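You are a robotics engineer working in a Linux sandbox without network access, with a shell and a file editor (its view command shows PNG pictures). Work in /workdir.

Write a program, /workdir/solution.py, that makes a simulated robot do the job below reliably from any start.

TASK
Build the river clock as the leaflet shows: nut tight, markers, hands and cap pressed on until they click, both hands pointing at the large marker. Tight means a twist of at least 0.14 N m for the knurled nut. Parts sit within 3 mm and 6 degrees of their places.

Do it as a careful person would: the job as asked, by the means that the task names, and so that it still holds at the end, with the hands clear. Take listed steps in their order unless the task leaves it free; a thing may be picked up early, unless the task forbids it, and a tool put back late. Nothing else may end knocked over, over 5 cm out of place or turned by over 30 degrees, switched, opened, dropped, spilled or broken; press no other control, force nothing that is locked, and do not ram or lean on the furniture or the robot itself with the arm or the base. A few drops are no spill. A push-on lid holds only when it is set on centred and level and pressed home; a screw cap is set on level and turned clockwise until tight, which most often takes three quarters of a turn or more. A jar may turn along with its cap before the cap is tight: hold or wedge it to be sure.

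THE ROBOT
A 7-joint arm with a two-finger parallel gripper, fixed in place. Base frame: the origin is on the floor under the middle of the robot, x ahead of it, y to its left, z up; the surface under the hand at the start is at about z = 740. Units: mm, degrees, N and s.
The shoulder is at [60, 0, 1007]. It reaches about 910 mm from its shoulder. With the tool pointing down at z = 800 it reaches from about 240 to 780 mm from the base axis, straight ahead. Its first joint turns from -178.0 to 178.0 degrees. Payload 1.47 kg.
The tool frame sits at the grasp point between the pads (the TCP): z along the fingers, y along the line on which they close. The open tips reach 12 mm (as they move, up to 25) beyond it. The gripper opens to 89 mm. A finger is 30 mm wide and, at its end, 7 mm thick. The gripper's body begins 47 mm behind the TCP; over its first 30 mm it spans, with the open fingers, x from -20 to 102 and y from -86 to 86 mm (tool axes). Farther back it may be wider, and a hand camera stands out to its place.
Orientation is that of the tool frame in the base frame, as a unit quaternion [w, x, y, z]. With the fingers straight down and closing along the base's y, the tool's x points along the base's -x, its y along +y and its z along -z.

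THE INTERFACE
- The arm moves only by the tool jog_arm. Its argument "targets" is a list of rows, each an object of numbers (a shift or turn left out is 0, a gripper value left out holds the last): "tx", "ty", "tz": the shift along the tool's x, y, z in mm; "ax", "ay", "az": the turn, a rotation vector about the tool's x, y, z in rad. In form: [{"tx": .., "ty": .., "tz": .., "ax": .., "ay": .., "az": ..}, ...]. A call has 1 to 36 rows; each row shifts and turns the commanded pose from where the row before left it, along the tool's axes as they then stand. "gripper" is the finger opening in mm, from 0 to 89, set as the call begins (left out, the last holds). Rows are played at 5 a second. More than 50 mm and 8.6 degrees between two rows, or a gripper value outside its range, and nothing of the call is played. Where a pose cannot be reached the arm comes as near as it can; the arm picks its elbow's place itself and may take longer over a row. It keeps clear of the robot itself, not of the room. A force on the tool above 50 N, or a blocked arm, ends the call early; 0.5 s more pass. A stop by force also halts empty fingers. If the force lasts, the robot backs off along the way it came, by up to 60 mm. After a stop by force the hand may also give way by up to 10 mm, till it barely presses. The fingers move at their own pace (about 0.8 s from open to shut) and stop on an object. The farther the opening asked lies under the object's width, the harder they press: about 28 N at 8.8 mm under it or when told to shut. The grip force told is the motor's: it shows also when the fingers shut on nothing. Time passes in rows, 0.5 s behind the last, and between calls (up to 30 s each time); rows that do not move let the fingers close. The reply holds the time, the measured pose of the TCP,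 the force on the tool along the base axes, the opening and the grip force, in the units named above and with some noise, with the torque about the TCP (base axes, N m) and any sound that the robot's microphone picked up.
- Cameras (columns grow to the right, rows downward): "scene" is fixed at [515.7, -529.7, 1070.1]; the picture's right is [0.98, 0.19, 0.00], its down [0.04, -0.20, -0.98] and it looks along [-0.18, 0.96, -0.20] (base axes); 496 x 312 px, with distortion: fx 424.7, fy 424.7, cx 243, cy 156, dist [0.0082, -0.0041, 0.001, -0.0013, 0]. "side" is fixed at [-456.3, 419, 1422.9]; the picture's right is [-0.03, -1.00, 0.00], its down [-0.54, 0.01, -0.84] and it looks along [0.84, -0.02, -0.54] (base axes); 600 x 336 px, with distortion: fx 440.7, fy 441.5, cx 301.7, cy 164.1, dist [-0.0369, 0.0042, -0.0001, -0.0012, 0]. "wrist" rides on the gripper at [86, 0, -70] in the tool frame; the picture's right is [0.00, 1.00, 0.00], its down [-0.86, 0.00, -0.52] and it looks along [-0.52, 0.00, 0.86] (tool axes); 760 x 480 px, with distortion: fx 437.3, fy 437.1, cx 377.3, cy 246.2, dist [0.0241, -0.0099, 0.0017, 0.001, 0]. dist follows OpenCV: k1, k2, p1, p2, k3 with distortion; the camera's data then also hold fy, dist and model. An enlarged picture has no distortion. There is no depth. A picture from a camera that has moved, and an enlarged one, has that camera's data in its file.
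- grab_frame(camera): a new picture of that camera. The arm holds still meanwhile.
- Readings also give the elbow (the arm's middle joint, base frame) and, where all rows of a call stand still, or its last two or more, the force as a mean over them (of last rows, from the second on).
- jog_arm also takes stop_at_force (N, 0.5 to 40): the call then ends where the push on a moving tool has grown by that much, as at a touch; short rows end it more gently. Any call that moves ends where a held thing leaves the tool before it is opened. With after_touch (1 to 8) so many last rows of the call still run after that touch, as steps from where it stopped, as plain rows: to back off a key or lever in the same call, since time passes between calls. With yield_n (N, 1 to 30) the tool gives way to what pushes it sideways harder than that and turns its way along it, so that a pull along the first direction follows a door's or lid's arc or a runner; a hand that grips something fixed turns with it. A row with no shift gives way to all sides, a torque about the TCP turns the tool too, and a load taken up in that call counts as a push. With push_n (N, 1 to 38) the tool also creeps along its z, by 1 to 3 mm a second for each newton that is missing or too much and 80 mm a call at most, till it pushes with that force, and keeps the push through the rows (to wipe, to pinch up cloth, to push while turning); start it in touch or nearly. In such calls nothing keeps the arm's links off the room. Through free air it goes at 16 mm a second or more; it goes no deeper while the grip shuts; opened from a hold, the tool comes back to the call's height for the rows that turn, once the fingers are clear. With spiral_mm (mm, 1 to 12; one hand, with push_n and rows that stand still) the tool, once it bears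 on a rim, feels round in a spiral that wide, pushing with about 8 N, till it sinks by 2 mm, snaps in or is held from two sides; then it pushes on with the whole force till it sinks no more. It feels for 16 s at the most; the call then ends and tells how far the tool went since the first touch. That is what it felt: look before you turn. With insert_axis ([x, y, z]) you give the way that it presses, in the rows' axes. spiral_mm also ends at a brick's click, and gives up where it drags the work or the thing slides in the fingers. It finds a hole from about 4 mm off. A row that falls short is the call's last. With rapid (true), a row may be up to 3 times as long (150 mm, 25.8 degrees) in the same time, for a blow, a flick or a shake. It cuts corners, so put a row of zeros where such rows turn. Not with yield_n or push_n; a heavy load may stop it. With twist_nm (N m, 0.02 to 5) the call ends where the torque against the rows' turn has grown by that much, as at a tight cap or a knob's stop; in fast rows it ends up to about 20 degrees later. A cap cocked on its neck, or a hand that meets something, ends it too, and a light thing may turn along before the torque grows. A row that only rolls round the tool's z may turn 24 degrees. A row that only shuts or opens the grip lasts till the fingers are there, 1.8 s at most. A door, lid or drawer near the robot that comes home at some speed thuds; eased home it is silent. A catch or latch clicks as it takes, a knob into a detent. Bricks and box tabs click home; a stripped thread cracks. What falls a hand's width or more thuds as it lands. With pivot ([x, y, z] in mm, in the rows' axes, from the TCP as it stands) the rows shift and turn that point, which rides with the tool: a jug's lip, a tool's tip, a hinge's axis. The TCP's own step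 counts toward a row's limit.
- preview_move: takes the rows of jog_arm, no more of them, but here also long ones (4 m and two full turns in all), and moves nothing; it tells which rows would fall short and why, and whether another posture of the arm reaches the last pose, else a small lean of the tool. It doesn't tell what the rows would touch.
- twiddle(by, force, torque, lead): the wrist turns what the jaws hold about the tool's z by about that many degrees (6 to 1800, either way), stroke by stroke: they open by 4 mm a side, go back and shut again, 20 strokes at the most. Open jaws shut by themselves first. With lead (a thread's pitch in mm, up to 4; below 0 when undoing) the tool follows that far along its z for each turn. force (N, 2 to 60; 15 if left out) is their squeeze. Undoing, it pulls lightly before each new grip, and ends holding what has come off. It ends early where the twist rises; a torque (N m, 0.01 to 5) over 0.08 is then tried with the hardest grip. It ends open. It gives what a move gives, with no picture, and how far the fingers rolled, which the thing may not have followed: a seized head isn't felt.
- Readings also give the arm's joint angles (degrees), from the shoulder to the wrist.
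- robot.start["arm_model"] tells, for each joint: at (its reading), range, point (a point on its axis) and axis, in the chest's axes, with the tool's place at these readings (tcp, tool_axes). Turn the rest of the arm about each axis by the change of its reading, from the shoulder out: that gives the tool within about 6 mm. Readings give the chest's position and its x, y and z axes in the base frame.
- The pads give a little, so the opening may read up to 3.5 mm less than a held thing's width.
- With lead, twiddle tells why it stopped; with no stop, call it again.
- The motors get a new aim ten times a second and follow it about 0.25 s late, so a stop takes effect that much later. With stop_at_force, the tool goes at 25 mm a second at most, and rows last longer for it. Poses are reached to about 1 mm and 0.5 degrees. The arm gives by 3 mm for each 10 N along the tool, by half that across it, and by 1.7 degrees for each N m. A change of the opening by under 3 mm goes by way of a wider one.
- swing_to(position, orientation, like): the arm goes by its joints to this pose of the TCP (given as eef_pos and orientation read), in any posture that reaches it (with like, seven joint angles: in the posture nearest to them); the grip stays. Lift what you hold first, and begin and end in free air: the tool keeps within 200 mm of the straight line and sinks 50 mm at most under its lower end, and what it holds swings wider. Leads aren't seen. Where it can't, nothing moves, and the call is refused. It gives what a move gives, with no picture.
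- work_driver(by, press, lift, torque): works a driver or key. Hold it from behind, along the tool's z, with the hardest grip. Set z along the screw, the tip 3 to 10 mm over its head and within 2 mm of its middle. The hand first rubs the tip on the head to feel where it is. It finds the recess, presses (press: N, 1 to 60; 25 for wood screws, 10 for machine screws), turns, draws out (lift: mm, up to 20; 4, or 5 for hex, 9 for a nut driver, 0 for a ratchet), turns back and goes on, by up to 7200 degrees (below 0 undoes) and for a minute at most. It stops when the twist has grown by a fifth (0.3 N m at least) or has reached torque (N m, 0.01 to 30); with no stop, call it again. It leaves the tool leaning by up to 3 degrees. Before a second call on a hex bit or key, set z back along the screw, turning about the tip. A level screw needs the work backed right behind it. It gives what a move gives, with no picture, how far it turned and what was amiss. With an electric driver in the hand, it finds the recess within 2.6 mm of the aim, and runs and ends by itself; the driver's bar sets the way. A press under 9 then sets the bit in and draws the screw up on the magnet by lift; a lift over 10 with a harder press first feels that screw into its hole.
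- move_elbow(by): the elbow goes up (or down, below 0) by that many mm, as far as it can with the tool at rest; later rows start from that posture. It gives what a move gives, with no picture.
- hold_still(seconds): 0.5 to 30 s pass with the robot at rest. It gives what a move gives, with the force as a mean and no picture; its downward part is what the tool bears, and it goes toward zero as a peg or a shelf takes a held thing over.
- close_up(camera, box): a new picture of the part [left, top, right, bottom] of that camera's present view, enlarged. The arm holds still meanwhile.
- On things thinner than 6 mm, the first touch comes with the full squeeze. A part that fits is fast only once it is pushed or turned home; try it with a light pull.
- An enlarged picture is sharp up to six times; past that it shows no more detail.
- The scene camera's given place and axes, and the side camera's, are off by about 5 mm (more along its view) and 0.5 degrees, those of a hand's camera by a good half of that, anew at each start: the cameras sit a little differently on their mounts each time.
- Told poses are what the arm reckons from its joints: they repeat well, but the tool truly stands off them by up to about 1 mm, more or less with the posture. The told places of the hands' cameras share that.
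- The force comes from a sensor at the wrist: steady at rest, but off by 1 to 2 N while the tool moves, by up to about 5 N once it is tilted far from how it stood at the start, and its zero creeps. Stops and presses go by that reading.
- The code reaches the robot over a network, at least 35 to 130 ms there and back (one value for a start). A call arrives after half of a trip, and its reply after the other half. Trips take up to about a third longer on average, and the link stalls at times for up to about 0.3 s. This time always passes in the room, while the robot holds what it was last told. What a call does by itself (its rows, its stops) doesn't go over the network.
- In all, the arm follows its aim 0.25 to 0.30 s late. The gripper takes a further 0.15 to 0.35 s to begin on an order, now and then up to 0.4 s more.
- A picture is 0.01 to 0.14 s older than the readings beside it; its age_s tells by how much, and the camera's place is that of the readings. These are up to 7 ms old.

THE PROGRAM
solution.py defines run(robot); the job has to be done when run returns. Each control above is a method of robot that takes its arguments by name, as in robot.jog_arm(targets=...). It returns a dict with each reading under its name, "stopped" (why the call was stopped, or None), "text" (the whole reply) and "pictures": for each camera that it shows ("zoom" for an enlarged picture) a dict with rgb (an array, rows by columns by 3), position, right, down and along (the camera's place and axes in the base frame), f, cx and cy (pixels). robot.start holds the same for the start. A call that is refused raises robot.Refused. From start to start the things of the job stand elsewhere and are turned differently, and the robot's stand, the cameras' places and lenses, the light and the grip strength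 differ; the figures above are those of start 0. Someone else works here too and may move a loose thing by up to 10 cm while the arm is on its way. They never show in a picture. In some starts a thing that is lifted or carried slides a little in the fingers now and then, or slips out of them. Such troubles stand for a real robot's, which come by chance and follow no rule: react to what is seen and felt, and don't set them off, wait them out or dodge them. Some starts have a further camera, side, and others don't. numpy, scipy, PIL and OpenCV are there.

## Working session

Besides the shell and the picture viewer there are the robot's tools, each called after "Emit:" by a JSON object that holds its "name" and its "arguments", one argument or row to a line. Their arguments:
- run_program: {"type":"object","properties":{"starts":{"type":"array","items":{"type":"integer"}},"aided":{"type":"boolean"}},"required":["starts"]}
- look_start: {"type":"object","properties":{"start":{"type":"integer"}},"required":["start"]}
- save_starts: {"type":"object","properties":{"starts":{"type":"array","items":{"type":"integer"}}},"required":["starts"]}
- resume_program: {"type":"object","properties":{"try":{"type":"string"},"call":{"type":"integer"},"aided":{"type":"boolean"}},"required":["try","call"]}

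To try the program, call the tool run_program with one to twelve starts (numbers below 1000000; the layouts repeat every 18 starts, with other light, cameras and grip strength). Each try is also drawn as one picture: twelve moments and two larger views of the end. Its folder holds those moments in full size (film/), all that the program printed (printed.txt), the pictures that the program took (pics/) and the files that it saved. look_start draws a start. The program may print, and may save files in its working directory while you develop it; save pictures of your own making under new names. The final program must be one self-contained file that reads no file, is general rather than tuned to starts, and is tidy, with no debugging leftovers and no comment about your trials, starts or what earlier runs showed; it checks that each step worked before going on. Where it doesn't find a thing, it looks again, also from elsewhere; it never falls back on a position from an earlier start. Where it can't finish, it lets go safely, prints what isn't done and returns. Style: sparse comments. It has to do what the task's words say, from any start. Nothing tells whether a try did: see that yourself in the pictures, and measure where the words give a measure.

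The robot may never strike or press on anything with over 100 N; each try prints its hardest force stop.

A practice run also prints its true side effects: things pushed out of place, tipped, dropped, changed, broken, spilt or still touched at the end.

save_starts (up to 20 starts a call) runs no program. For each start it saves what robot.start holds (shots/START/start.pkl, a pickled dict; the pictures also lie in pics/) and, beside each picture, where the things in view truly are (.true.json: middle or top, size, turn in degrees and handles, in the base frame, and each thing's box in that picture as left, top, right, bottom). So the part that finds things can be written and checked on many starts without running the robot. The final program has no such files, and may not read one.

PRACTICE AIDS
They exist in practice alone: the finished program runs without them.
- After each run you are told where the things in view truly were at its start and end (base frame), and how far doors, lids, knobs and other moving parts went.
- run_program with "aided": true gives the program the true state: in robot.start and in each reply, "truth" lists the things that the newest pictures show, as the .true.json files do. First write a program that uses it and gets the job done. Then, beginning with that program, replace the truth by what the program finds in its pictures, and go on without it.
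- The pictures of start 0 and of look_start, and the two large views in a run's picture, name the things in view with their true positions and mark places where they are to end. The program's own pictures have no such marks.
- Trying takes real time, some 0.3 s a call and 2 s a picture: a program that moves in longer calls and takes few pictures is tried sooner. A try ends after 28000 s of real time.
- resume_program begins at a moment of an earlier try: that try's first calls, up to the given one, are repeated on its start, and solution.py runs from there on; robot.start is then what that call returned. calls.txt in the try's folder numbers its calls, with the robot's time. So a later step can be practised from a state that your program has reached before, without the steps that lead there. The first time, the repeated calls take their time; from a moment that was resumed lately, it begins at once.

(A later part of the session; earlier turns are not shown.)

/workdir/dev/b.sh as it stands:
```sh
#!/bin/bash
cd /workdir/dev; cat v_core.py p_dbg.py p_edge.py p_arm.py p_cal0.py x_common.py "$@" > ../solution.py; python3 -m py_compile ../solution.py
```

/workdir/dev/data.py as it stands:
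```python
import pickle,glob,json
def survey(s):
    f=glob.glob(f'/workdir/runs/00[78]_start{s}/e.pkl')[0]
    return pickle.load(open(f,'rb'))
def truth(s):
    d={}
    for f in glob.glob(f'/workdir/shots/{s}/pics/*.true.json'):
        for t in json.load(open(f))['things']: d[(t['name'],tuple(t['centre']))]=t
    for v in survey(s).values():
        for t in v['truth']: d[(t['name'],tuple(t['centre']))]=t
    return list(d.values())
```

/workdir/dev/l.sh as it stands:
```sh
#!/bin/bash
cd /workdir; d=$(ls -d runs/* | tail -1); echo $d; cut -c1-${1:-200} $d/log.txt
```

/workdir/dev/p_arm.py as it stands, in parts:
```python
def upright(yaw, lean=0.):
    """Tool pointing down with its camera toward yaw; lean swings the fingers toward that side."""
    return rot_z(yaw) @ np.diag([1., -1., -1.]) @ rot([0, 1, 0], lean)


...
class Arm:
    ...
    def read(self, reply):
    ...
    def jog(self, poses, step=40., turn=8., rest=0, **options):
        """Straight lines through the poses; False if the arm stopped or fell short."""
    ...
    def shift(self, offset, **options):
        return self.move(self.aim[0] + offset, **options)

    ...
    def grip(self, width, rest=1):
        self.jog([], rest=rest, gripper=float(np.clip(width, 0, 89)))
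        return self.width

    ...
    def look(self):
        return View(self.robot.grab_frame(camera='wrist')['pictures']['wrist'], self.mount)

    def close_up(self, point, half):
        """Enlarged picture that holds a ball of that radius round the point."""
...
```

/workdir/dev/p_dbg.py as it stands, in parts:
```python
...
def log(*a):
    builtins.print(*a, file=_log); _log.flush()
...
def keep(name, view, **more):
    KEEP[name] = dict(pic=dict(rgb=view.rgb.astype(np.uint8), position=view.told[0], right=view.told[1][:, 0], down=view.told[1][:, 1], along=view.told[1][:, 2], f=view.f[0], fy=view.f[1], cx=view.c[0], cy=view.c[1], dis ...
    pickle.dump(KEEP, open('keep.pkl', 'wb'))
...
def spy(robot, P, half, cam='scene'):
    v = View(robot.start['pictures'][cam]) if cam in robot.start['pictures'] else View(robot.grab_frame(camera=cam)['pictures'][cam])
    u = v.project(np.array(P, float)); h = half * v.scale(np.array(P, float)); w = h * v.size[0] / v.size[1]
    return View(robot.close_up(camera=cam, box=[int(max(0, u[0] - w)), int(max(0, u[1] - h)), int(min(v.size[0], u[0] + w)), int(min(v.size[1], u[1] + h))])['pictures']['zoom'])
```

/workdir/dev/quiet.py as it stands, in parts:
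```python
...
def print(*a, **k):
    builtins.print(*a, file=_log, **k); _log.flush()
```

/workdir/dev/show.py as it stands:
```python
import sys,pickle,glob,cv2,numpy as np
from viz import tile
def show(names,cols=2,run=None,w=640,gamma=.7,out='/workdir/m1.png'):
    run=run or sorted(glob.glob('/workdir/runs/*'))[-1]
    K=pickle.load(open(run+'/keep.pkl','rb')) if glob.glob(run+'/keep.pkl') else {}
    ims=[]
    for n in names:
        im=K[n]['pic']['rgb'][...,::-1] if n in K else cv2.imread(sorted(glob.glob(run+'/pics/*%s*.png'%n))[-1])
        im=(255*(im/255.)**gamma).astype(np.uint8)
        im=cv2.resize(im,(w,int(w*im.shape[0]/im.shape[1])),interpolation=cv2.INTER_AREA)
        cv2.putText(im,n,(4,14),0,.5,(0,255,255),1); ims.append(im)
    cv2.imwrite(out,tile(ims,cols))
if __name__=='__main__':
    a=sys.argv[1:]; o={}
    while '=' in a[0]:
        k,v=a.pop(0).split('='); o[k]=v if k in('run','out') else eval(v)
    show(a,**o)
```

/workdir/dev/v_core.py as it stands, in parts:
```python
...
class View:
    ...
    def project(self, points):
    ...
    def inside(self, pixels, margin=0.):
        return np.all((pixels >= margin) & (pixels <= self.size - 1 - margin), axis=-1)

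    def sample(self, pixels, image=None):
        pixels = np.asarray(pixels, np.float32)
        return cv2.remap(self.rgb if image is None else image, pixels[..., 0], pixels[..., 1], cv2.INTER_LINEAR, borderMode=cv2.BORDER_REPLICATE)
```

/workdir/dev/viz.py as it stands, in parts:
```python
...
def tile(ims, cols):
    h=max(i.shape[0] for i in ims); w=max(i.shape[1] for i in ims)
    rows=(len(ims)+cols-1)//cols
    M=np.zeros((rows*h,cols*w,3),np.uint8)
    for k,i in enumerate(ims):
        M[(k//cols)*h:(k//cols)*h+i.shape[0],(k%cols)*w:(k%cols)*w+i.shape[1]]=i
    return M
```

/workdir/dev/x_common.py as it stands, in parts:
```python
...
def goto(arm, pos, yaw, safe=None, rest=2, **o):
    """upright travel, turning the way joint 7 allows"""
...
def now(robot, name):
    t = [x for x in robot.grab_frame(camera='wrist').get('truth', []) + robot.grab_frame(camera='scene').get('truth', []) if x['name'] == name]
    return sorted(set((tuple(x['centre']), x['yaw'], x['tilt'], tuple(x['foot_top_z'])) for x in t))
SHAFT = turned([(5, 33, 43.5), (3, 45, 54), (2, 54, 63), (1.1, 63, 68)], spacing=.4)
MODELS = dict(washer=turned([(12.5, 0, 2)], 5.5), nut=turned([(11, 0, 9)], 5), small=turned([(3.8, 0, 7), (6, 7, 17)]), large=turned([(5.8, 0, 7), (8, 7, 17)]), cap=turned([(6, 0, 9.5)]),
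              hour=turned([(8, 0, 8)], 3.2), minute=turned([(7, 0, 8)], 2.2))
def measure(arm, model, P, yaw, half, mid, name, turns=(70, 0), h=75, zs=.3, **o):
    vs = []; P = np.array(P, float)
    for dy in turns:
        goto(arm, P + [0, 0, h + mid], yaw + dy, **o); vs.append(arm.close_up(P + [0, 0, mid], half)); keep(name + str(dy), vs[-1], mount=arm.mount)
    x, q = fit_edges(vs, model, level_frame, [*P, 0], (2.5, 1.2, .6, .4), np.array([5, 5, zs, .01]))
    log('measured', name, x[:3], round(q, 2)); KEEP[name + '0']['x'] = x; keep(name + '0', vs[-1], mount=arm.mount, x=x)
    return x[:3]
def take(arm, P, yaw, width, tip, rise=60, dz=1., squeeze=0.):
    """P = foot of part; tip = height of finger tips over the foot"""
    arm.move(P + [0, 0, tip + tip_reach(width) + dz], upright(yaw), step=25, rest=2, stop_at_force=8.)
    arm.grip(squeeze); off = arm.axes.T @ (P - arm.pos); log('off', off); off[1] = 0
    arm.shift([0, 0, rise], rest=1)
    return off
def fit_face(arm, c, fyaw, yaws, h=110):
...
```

Emit:
{"name": "resume_program", "arguments": {
  "try": "018_start0",
  "call": 222,
  "aided": true
}}

```text
start 0: the program ran to its end; ended at 496 s after 89 calls; force stops 0; side effects: none; picture: runs/019_start0/film.png
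truly, at the start (base frame, mm): clock movement middle [204.0, 421.0, 774.0], turned 88.0 degrees; clock face middle [233.0, 632.0, 771.0], turned -24.0 degrees; washer middle [609.0, 173.0, 767.0], turned -123.0 degrees; large hour marker middle [436.0, 348.0, 748.0], turned -147.0 degrees; small hour marker middle [392.0, 399.0, 760.0], turned 54.0 degrees; small hour marker middle [397.0, 321.0, 748.0], turned -147.0 degrees; small hour marker middle [421.0, 153.0, 748.0], turned 34.0 degrees; knurled nut middle [520.0, 394.0, 744.0], turned -71.0 degrees; hour hand middle [666.0, 359.0, 744.0], turned 59.0 degrees; minute hand middle [587.0, 334.0, 744.0], turned -46.0 degrees; center cap middle [541.0, 357.0, 745.0], turned -52.0 degrees; drilled block middle [541.0, 217.0, 753.0], turned -33.0 degrees
truly, at the end (base frame, mm): clock movement middle [379.0, 492.0, 786.0], turned 45.0 degrees; clock face middle [383.0, 496.0, 777.0], turned -46.0 degrees; washer middle [379.0, 492.0, 785.0], turned -136.0 degrees; large hour marker middle [424.0, 535.0, 785.0], turned -146.0 degrees; small hour marker middle [422.0, 448.0, 785.0], turned 55.0 degrees; small hour marker middle [336.0, 537.0, 785.0], turned -146.0 degrees; small hour marker middle [335.0, 449.0, 785.0], turned 35.0 degrees; knurled nut middle [379.0, 492.0, 790.0], turned -91.0 degrees; hour hand middle [666.0, 359.0, 744.0], turned 59.0 degrees; minute hand middle [587.0, 334.0, 744.0], turned -46.0 degrees; center cap middle [541.0, 357.0, 745.0], turned -52.0 degrees; leaflet middle [570.0, 634.0, 873.0], turned -39.0 degrees; drying rest middle [231.0, 627.0, 752.0], turned -36.0 degrees; drilled block middle [541.0, 217.0, 753.0], turned -33.0 degrees
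```

```bash
cd /workdir/dev; ./l.sh 420 | grep -v 'goto<\|<take' | tail -62
```

```text
 379  378.6,492.4,813.1 d 0.7,-0.2,0.3 F 0.1,-0.7,0.4 T 0.06,0.00,0.08 w 21.6 28
-11.147499118351016
 380  378.4,492.5,813.1 d 0.5,-0.1,0.3 F -0.4,-2.6,0.7 T -0.01,-0.06,0.19 w 21.6 28
-18.65602543385978
 382  378.4,492.3,813.0 d 0.5,-0.3,0.2 F -0.1,-0.7,0.0 T 0.00,0.00,0.17 w 21.9 28
-26.96853266139948
 383  378.1,492.6,813.0 d 0.2,0.0,0.2 F -1.4,-1.4,0.4 T 0.03,0.09,0.11 w 21.9 28
-34.81440337206736
 385  378.4,492.5,813.1 d 0.5,-0.1,0.3 F -1.1,-2.5,0.3 T -0.03,-0.02,0.04 w 21.6 28
-43.082239057126486
 386  378.2,492.5,813.1 d 0.3,-0.1,0.3 F -0.6,-0.9,0.1 T 0.06,-0.05,0.21 w 21.6 28
-50.68247567402386
 388  378.1,492.6,813.0 d 0.2,0.0,0.2 F -0.4,-0.7,0.5 T 0.07,-0.08,0.15 w 21.9 28
-58.82965520577793
 390  378.2,492.5,813.0 d 0.3,-0.1,0.2 F 0.1,-0.2,0.3 T 0.03,0.01,0.10 w 21.9 28
-67.00775998422012
[((378.0, 491.0, 790.0), -93.0, 0, (785.0, 795.0))] [((378.0, 491.0, 786.0), 44.0, 0, (752.0, 820.0))] [((383.0, 496.0, 777.0), -48.0, 0, (770.0, 784.0))]
 392 grip 378.3,492.5,813.0 d 0.4,-0.1,0.2 F -0.2,-0.2,0.1 T 0.03,-0.03,-0.01 w 34.0 0
 393 move<shift 378.5,492.4,882.3 d 0.6,-0.2,-0.5 F -0.2,-0.1,-0.8 T 0.01,-0.03,0.01 w 34.0 0
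face 135.3 8 [378.38 492.4  783.85 -47.08] 0.10792488820031457
face 45.3 8 [378.18 492.36 783.64 -47.06] 0.04922849609335243
measured mk0_ [340.65 328.7  739.01] 0.89
off [-0.45  0.3  35.39]
 416 move<shift 340.7,329.3,834.0 d 0.0,0.6,0.1 F -0.2,-0.3,0.0 T 0.04,-0.03,0.00 w 12.1 28
 418 goto 421.1,447.6,823.1 d 0.2,0.2,-0.2 F 0.2,0.5,-0.5 T -0.05,0.03,0.00 w 12.1 28
 420 move 421.5,447.6,816.9 d 0.6,0.2,9.6 F -0.3,0.1,0.5 T -0.04,0.02,0.01 w 12.1 28 stopped in row 6: TOUCH
depth 2.3825436502047523
 423 move<shift 421.7,447.9,810.2 d 0.2,0.3,5.3 F -2.4,-3.0,8.8 T -0.09,0.12,0.02 w 12.1 27 heard: snap
depth 9.082543650204684 {'pictures', 'text', 'truth', 'stopped', 'heard'} [((397.0, 321.0, 748.0), -147.0, 0, (740.0, 757.0)), ((421.0, 153.0, 748.0), 34.0, 0, (740.0, 757.0)), ((422.0, 447.0, 784.0), 55.0, 0, (776.0, 793.0))]
 424  421.9,448.1,810.2 d 0.4,0.5,5.3 F -2.2,-2.5,8.4 T -0.11,0.09,0.02 w 12.1 28
 426 grip 421.7,448.0,810.2 d 0.2,0.4,5.3 F -0.1,-0.0,0.5 T 0.02,0.04,0.01 w 26.0 0
 427 move<shift 420.8,447.7,864.8 d -0.7,0.1,-0.1 F -0.1,-0.2,-0.2 T 0.02,0.00,0.01 w 26.0 0
measured mk180_ [396.86 321.14 739.99] 0.85
off [ 0.35  0.16 34.91]
 439 move<shift 397.0,321.2,835.9 d 0.1,0.1,1.0 F 0.1,-0.3,-0.7 T 0.04,0.02,0.00 w 12.1 28
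 442 goto 337.4,537.5,822.8 d -0.1,-0.1,-0.0 F 0.2,0.1,-0.4 T 0.03,0.06,0.00 w 12.1 28
 446  336.0,538.0,810.9 d -1.5,0.4,-11.9 F -2.5,-2.4,7.2 T 0.04,0.06,0.00 w 12.1 28 the tool went since the first touch: [-0.9, -0.5, -7.2] heard: snap stopped in row 4: it sank and bears again, or is held from two sides; the commanded pose is now the measured one
depth 7.9094972007435445 {'pictures', 'text', 'truth', 'stopped', 'heard', 'stopped in row 4', 'the tool went since the first touch'} [((337.0, 537.0, 784.0), -147.0, 0, (776.0, 793.0)), ((421.0, 153.0, 748.0), 34.0, 0, (740.0, 757.0)), ((421.0, 447.0, 785.0), 54.0, 0, (776.0, 793.0))]
 448  336.0,538.1,810.9 d 0.0,0.1,0.0 F -0.1,-0.6,0.6 T 0.02,0.03,-0.02 w 12.1 28
 449 grip 336.0,538.2,810.9 d 0.0,0.2,0.0 F 0.0,-0.1,0.0 T 0.00,0.00,0.00 w 26.0 0
 450 move<shift 336.1,538.0,870.5 d 0.1,0.0,-0.4 F 0.0,0.1,-0.6 T -0.02,0.01,-0.01 w 26.0 0
measured mk270_ [421.14 153.56 740.38] 0.73
off [-0.5  -0.88 35.21]
 463 move<shift 421.6,153.9,835.5 d 0.5,0.3,0.2 F -0.1,0.4,-0.3 T -0.06,-0.01,0.00 w 12.1 28
 466 goto 334.8,451.5,822.5 d 0.9,0.3,-0.6 F 0.2,0.1,-0.7 T 0.01,0.01,0.00 w 12.1 28
 467 move 334.8,451.4,819.6 d 0.9,0.2,12.5 F -0.3,-0.2,0.3 T -0.01,0.00,0.00 w 12.1 28 stopped in row 4: TOUCH
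depth -0.48877779252768505
 470 move<shift 335.1,452.8,817.5 d 0.3,1.4,9.9 F -3.1,-4.5,16.5 T -0.13,0.11,-0.01 w 12.1 28
depth 1.6112222074723377 {'pictures', 'text', 'truth', 'stopped'} [((334.0, 450.0, 784.0), 34.0, 2, (776.0, 793.0)), ((334.0, 450.0, 787.0), 34.0, 10, (778.0, 797.0)), ((336.0, 537.0, 785.0), -147.0, 0, (776.0, 793.0)), ((421.0, 447.0, 785.0), 54.0, 0, (776.0, 793.0))]
 472  333.8,451.1,810.0 d -1.0,-0.3,2.4 F -1.8,-2.7,6.7 T 0.05,0.07,0.01 w 12.1 28
 474 grip 333.7,451.0,810.0 d -1.1,-0.4,2.4 F 0.4,-0.3,0.4 T 0.01,0.09,-0.01 w 26.0 0
 475 move<shift 334.3,450.4,867.7 d -0.5,-1.0,0.1 F -0.1,-0.2,-0.3 T 0.01,0.00,0.00 w 26.0 0
measured mk90_ [435.8  348.41 740.  ] 0.73
off [ 0.3   0.15 34.4 ]
 487 move<shift 435.3,348.8,834.8 d -0.5,0.4,-0.1 F -0.3,-0.2,-0.5 T 0.01,-0.05,0.00 w 16.0 28
 489 goto 423.3,534.2,821.9 d -0.2,-0.2,-0.4 F 0.2,0.2,-0.8 T 0.08,0.04,0.00 w 16.0 28
 493  423.4,535.1,810.5 d -0.1,0.7,-11.8 F -1.5,-1.7,7.2 T 0.00,0.09,0.01 w 16.0 28 the tool went since the first touch: [-0.2, 0.4, -0.9] heard: snap stopped in row 4: it sank and bears again, or is held from two sides; the commanded pose is now the measured one
depth 7.791707093810373 {'pictures', 'text', 'truth', 'stopped', 'heard', 'stopped in row 4', 'the tool went since the first touch'} [((424.0, 535.0, 784.0), -147.0, 0, (776.0, 793.0))]
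 494  423.4,535.2,810.5 d 0.0,0.1,0.0 F -0.6,-0.9,1.2 T 0.00,0.04,0.03 w 16.0 28
 495 grip 424.9,535.4,810.2 d 1.5,0.3,-0.3 F -0.2,-0.8,1.6 T 0.01,0.01,-0.01 w 26.0 0
 496 move<shift 423.4,535.5,869.6 d 0.0,0.4,-0.9 F -0.1,0.0,0.0 T 0.00,0.00,0.00 w 26.0 0
STATE [378.32 492.43 783.9 ] -47.07165754892074
```

```bash
cd /workdir/dev
tail -2 ../runs/019_start0/calls.txt; cat > e11.py <<'EOF'
def run(robot):
    arm = Arm(robot); arm.mount = np.array([-0.6738, -1.5214, 1.0824, 0.2219, 0.4065, -0.2575])
    yaw = 43.5
    S = measure(arm, SHAFT, [378.3, 492.4, 752], yaw, 24, 50, 'shaft', h=60, gripper=40.)
    R = upright(yaw)
    for kind, name, P, a, err in (('hour', 'hour hand', [678.9, 351.3, 740], 149, [0, 0]), ('minute', 'minute hand', [571.2, 318.7, 740], 44, [.8, .5]), ('cap', 'center cap', [541, 357, 740], 44, [-.7, .6])):
        M = measure(arm, MODELS[kind], P, a, 30 if kind != 'cap' else 16, 4, kind, turns=(-60, 0), safe=860, gripper=28., zs=.1, h=60)
        off = take(arm, M, a, 14, 1.5)
        T = S - R @ off + R @ [*err, 0]
        goto(arm, T + [0, 0, 72], yaw, safe=860)
        keep(kind + 'over', arm.close_up(arm.pos + arm.axes @ (off + [10 * (kind != 'cap'), 0, 0]), 34 if kind != 'cap' else 20), mount=arm.mount, pos=arm.pos, axes=arm.axes, off=off)
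        for k in range(3):
            arm.jog([], rest=4, push_n=22., spiral_mm=3.)
            log('height', (arm.pos - T)[2], now(robot, name))
            if 'heard' in arm.reply: break
            arm.shift([0, 0, 2])
        keep(kind + 'in', spy(robot, S + [0, 0, 58], 28))
        arm.grip(26); arm.shift([0, 0, 60])
        log(now(robot, name))
    keep('end', spy(robot, S + [0, 0, 58], 28))
    fit_face(arm, np.array([378.5, 492.5, 784]), -47, (yaw + 90,)); keep('top', arm.look(), mount=arm.mount)
EOF
./b.sh e11.py
```

```text
310 495.3 s jog_arm
311 496.4 s jog_arm
```

Emit:
{"name": "resume_program", "arguments": {
  "try": "019_start0",
  "call": 311,
  "aided": true
}}

```text
start 0: the program ran to its end; ended at 593 s after 73 calls; force stops 0; side effects: none; picture: runs/020_start0/film.png
truly, at the start (base frame, mm): clock movement middle [204.0, 421.0, 774.0], turned 88.0 degrees; clock face middle [233.0, 632.0, 771.0], turned -24.0 degrees; washer middle [609.0, 173.0, 767.0], turned -123.0 degrees; large hour marker middle [436.0, 348.0, 748.0], turned -147.0 degrees; small hour marker middle [392.0, 399.0, 760.0], turned 54.0 degrees; small hour marker middle [397.0, 321.0, 748.0], turned -147.0 degrees; small hour marker middle [421.0, 153.0, 748.0], turned 34.0 degrees; knurled nut middle [520.0, 394.0, 744.0], turned -71.0 degrees; hour hand middle [666.0, 359.0, 744.0], turned 59.0 degrees; minute hand middle [587.0, 334.0, 744.0], turned -46.0 degrees; center cap middle [541.0, 357.0, 745.0], turned -52.0 degrees; drilled block middle [541.0, 217.0, 753.0], turned -33.0 degrees
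truly, at the end (base frame, mm): clock movement middle [378.0, 492.0, 786.0], turned 45.0 degrees; clock face middle [382.0, 497.0, 777.0], turned -46.0 degrees; washer middle [378.0, 493.0, 785.0], turned -136.0 degrees; large hour marker middle [423.0, 536.0, 785.0], turned -146.0 degrees; small hour marker middle [421.0, 448.0, 785.0], turned 55.0 degrees; small hour marker middle [335.0, 538.0, 785.0], turned -146.0 degrees; small hour marker middle [334.0, 450.0, 785.0], turned 34.0 degrees; knurled nut middle [378.0, 492.0, 790.0], turned -91.0 degrees; hour hand middle [389.0, 503.0, 802.0], turned -46.0 degrees; minute hand middle [395.0, 507.0, 811.0], turned -49.0 degrees; center cap middle [378.0, 492.0, 820.0], turned -55.0 degrees; drying rest middle [231.0, 627.0, 752.0], turned -36.0 degrees; leaflet middle [570.0, 634.0, 873.0], turned -39.0 degrees; drilled block middle [541.0, 217.0, 753.0], turned -33.0 degrees
```

```bash
cd /workdir/dev; ./l.sh 420 | grep -v 'goto<\|<take\|<shift' | tail -62;  python3 show.py cols=3 w=520 gamma=.7 hour0 hourover hourin minuteover minutein cap0 capover end top
```

```text
runs/020_start0
 496 __init__ 423.3,535.5,869.8 d  F -0.1,0.0,0.0 T 0.00,0.00,0.00 w 26.0 0
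measured shaft [378.46 492.04 751.39] 0.85
measured hour [678.46 352.33 740.05] 0.97
off [ 0.18  0.57 27.95]
 520 goto 378.7,492.4,851.7 d 0.4,0.5,0.4 F -0.0,-0.1,-0.1 T 0.00,0.00,0.00 w 16.0 27
 523  378.2,491.6,824.8 d -0.1,-0.3,-26.5 F -0.9,-1.4,3.3 T -0.03,-0.02,0.00 w 16.0 29 the tool went since the first touch: [-0.3, -0.3, -0.9] heard: snap stopped in row 4: it sank and bears again, or is held from two sides; the commanded pose is now the measured one
height 45.45736545024624 [((390.0, 502.0, 802.0), -46.0, 0, (797.0, 806.0))]
 525 grip 378.3,491.8,824.8 d 0.1,0.2,0.0 F -0.1,-0.3,0.1 T 0.01,-0.01,0.00 w 26.0 0
[((390.0, 502.0, 802.0), -46.0, 0, (797.0, 806.0))]
measured minute [570.74 319.96 739.68] 0.96
off [-0.35  0.55 26.92]
 542 goto 379.7,493.2,850.0 d 0.1,0.7,-0.3 F 0.3,-0.1,0.0 T 0.00,0.01,0.00 w 13.9 28
 545  379.1,492.1,831.8 d -0.5,-0.4,-18.5 F -2.0,-2.8,7.5 T 0.01,0.02,0.00 w 13.9 27 the tool went since the first touch: [-0.9, -1.3, -13.6] stopped in row 4: it sank and bears again, or is held from two sides; the commanded pose is now the measured one
height 53.49099831396029 [((395.0, 507.0, 811.0), -47.0, 0, (806.0, 815.0))]
 552  379.0,491.9,831.7 d -0.1,-0.2,-2.1 F -2.2,-2.6,8.7 T 0.02,0.04,-0.01 w 13.9 28 the tool went since the first touch: [-0.2, -0.8, -0.6] stopped in row 4: it sank and bears again, or is held from two sides; the commanded pose is now the measured one
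height 53.39099831396038 [((395.0, 506.0, 811.0), -47.0, 0, (806.0, 815.0))]
 558  379.1,492.0,831.8 d 0.1,0.1,-1.9 F -2.5,-2.8,8.8 T 0.00,0.02,0.00 w 13.9 28 the tool went since the first touch: [-0.2, -0.6, -0.6] stopped in row 4: it sank and bears again, or is held from two sides; the commanded pose is now the measured one
height 53.49099831396029 [((395.0, 507.0, 811.0), -46.0, 0, (806.0, 815.0))]
 561 grip 379.4,492.2,832.7 d 0.3,0.2,-1.1 F 0.0,-0.1,0.1 T 0.01,0.02,-0.01 w 26.0 0
[((395.0, 506.0, 810.0), -47.0, 6, (803.0, 817.0))]
measured cap [541.21 358.02 738.92] 0.97
off [-1.13  0.61 27.18]
 578 goto 379.0,492.2,849.8 d -0.2,0.3,-0.8 F 0.0,-0.2,-0.1 T 0.05,0.02,-0.01 w 12.1 28
 585  378.6,493.6,840.7 d -0.6,1.7,-9.9 F -0.9,-2.7,8.3 T 0.06,0.04,0.01 w 12.1 27 the tool went since the first touch: [-1.1, 0.7, -1.8] heard: snap stopped in row 4: it sank and bears again, or is held from two sides; the commanded pose is now the measured one
height 62.12732277878911 [((378.0, 492.0, 820.0), -54.0, 0, (816.0, 825.0))]
 587 grip 378.3,493.8,839.6 d -0.3,0.2,-1.1 F -0.1,-0.4,0.6 T 0.01,0.04,0.00 w 26.0 0 heard: snap
[((378.0, 492.0, 820.0), -55.0, 0, (815.0, 824.0))]
face 133.5 8 [378.   493.43 783.77 -45.79] 0.09147586870638774
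```

View /workdir/m1.png

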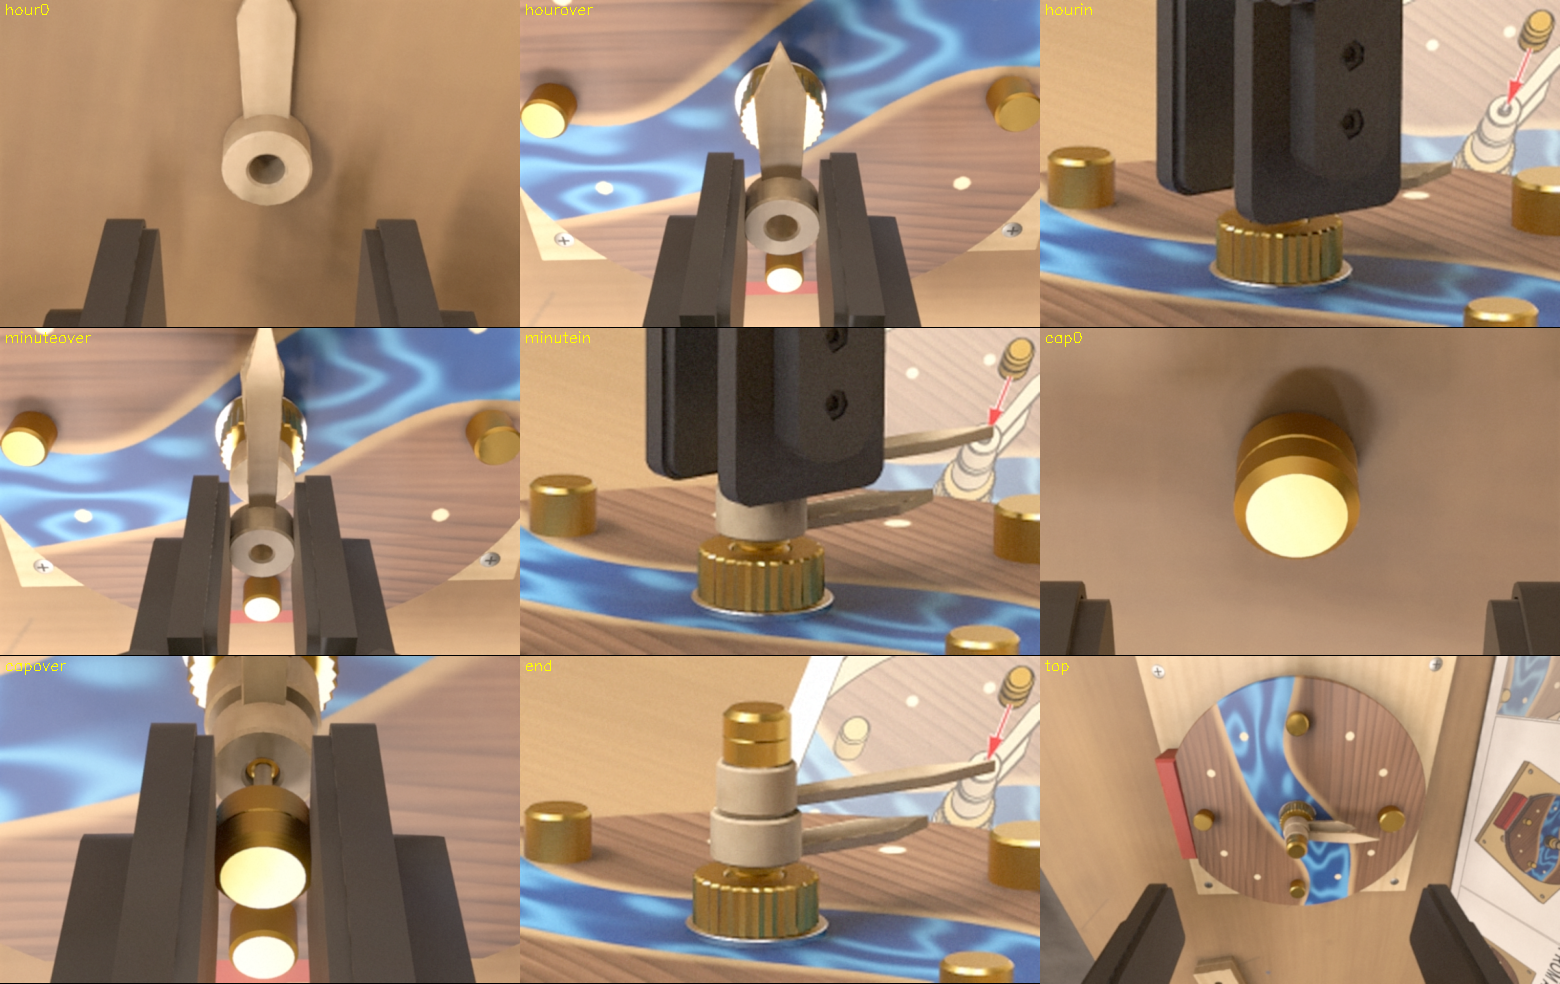

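```bash
cd /workdir/dev
cat > t5.py <<'EOF'
exec(open('v_core.py').read())
from data import *
from viz import tile
import sys
def ortho(v,z=740,box=(-20,930,-140,900),s=1.):
    X,Y=np.meshgrid(np.arange(box[0],box[1],s),np.arange(box[2],box[3],s))
    uv=v.project(np.stack([X,Y,0*X+z],-1)); return v.sample(uv)*v.inside(uv)[...,None]
if __name__=='__main__':
    ims=[]
    for s in map(int,sys.argv[1:]):
        S=survey(s)
        for k in ('s0','s1','s2'):
            p=S[k].get('pic',S[k]); ims.append(cv2.resize(p['rgb'][...,::-1],(532,336),interpolation=cv2.INTER_AREA))
    cv2.imwrite('/workdir/m1.png',tile(ims,3))
EOF
python3 -c "
from data import *
S=survey(4); print(S.keys(), S['s0'].keys())"; python3 t5.py 4 9 14
```

```text
dict_keys(['s0', 's1', 's2', 'f0', 'f1', 'f2', 'f3', 'f4', 'f5']) dict_keys(['position', 'right', 'down', 'along', 'f', 'cx', 'cy', 'fy', 'dist', 'model', 'age_s', 'rgb', 'tcp', 'R', 'q', 'truth'])
```

View /workdir/m1.png

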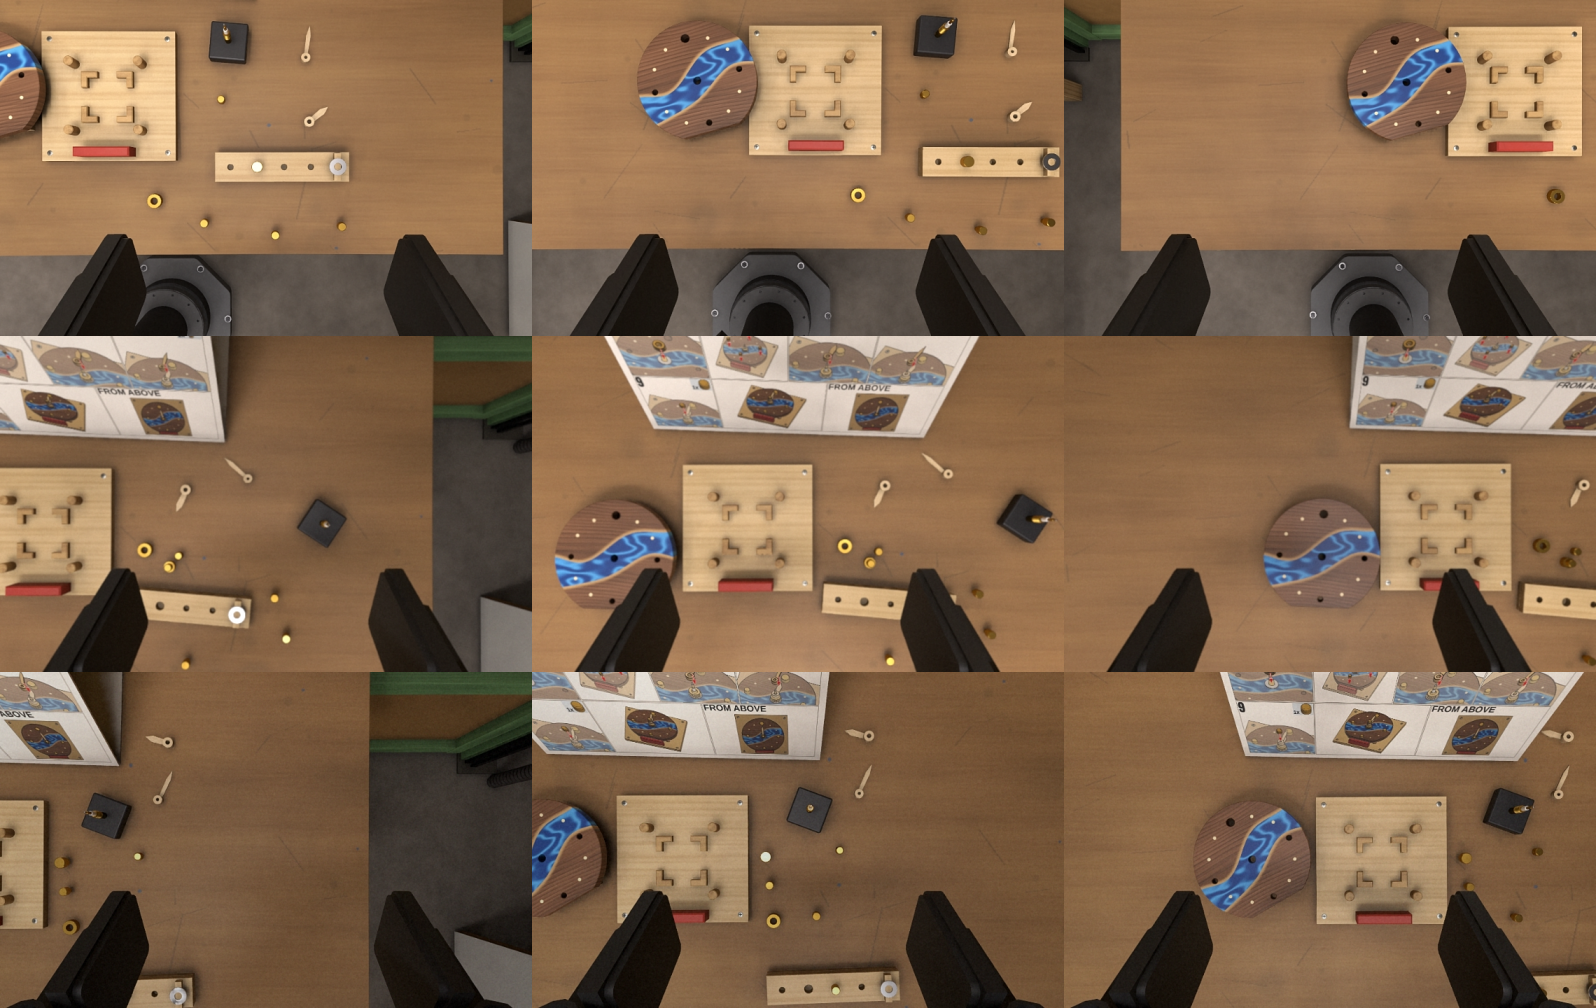

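```bash
cd /workdir/dev; cat > t6.py <<'EOF'
exec(open('v_core.py').read())
from data import *
from viz import tile
def table_colour(v):
    l=np.log(cv2.GaussianBlur(v.rgb,(0,0),1.5)[::4,::4].reshape(-1,3)+4)
    l=l[l[:,0]-l[:,2]>.35]
    m=np.median(l,0)
    for _ in range(4):
        d=l-m; d-=.7*d.mean(1,keepdims=True); m=np.median(l[np.abs(d).max(1)<.09],0)
    return m
ims=[]
for s in range(18):
    S=survey(s); r=[]
    for k in ('s0','s1','s2'):
        v=View(S[k]); m=table_colour(v); r.append((np.exp(m[0]).round(), (m[1]-m[0]).round(2),(m[2]-m[0]).round(2)))
    l=np.log(v.rgb+4); print(s,*[tuple(map(float,x)) for x in r], 'noise %.3f'%np.median(np.abs(l-cv2.GaussianBlur(l,(0,0),1))))
    if s in (4,9,14):
        v=View(S['s1']); l=np.log(cv2.GaussianBlur(v.rgb,(0,0),1.)+4)-table_colour(v)
        for f in (l.mean(2)*150,(l[...,1]-l[...,0])*500,(l[...,2]-l[...,1])*250):
            ims.append(cv2.cvtColor(cv2.resize(np.clip(128+f,0,255).astype(np.uint8),(532,336),interpolation=cv2.INTER_AREA),cv2.COLOR_GRAY2BGR))
cv2.imwrite('/workdir/m1.png',tile(ims,3))
EOF
python3 t6.py
```

```text
0 (211.0, -0.30000001192092896, -0.6800000071525574) (184.0, -0.3199999928474426, -0.7099999785423279) (224.0, -0.30000001192092896, -0.6899999976158142) noise 0.005
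1 (139.0, -0.30000001192092896, -0.6299999952316284) (142.0, -0.30000001192092896, -0.6399999856948853) (158.0, -0.28999999165534973, -0.6399999856948853) noise 0.008
2 (124.0, -0.2199999988079071, -0.5199999809265137) (127.0, -0.23000000417232513, -0.5299999713897705) (118.0, -0.2199999988079071, -0.5) noise 0.012
3 (145.0, -0.28999999165534973, -0.6399999856948853) (153.0, -0.30000001192092896, -0.6399999856948853) (139.0, -0.30000001192092896, -0.6399999856948853) noise 0.005
4 (163.0, -0.2800000011920929, -0.6399999856948853) (165.0, -0.28999999165534973, -0.6399999856948853) (164.0, -0.28999999165534973, -0.6399999856948853) noise 0.008
5 (127.0, -0.23000000417232513, -0.5400000214576721) (124.0, -0.23999999463558197, -0.5799999833106995) (145.0, -0.23000000417232513, -0.5699999928474426) noise 0.014
6 (112.0, -0.23000000417232513, -0.5199999809265137) (122.0, -0.23999999463558197, -0.5400000214576721) (125.0, -0.23999999463558197, -0.5400000214576721) noise 0.005
7 (131.0, -0.25999999046325684, -0.5600000023841858) (122.0, -0.27000001072883606, -0.5699999928474426) (129.0, -0.25999999046325684, -0.5400000214576721) noise 0.013
8 (169.0, -0.2800000011920929, -0.5899999737739563) (173.0, -0.2800000011920929, -0.6000000238418579) (170.0, -0.2800000011920929, -0.6000000238418579) noise 0.010
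9 (134.0, -0.28999999165534973, -0.6399999856948853) (154.0, -0.28999999165534973, -0.6499999761581421) (142.0, -0.30000001192092896, -0.6600000262260437) noise 0.009
10 (128.0, -0.2800000011920929, -0.6499999761581421) (124.0, -0.2800000011920929, -0.6600000262260437) (123.0, -0.2800000011920929, -0.6399999856948853) noise 0.013
11 (135.0, -0.3400000035762787, -0.7200000286102295) (167.0, -0.3400000035762787, -0.7300000190734863) (165.0, -0.33000001311302185, -0.7200000286102295) noise 0.009
12 (120.0, -0.30000001192092896, -0.6399999856948853) (122.0, -0.3100000023841858, -0.6700000166893005) (135.0, -0.3100000023841858, -0.6499999761581421) noise 0.014
13 (128.0, -0.25999999046325684, -0.6399999856948853) (128.0, -0.25999999046325684, -0.6499999761581421) (141.0, -0.27000001072883606, -0.6499999761581421) noise 0.013
14 (121.0, -0.28999999165534973, -0.6499999761581421) (120.0, -0.30000001192092896, -0.6700000166893005) (137.0, -0.28999999165534973, -0.6600000262260437) noise 0.015
15 (155.0, -0.23000000417232513, -0.5299999713897705) (153.0, -0.2199999988079071, -0.5199999809265137) (160.0, -0.20999999344348907, -0.5) noise 0.010
16 (157.0, -0.2800000011920929, -0.6200000047683716) (167.0, -0.28999999165534973, -0.6399999856948853) (168.0, -0.2800000011920929, -0.6399999856948853) noise 0.005
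17 (116.0, -0.33000001311302185, -0.6899999976158142) (116.0, -0.33000001311302185, -0.7099999785423279) (127.0, -0.33000001311302185, -0.7200000286102295) noise 0.007
```

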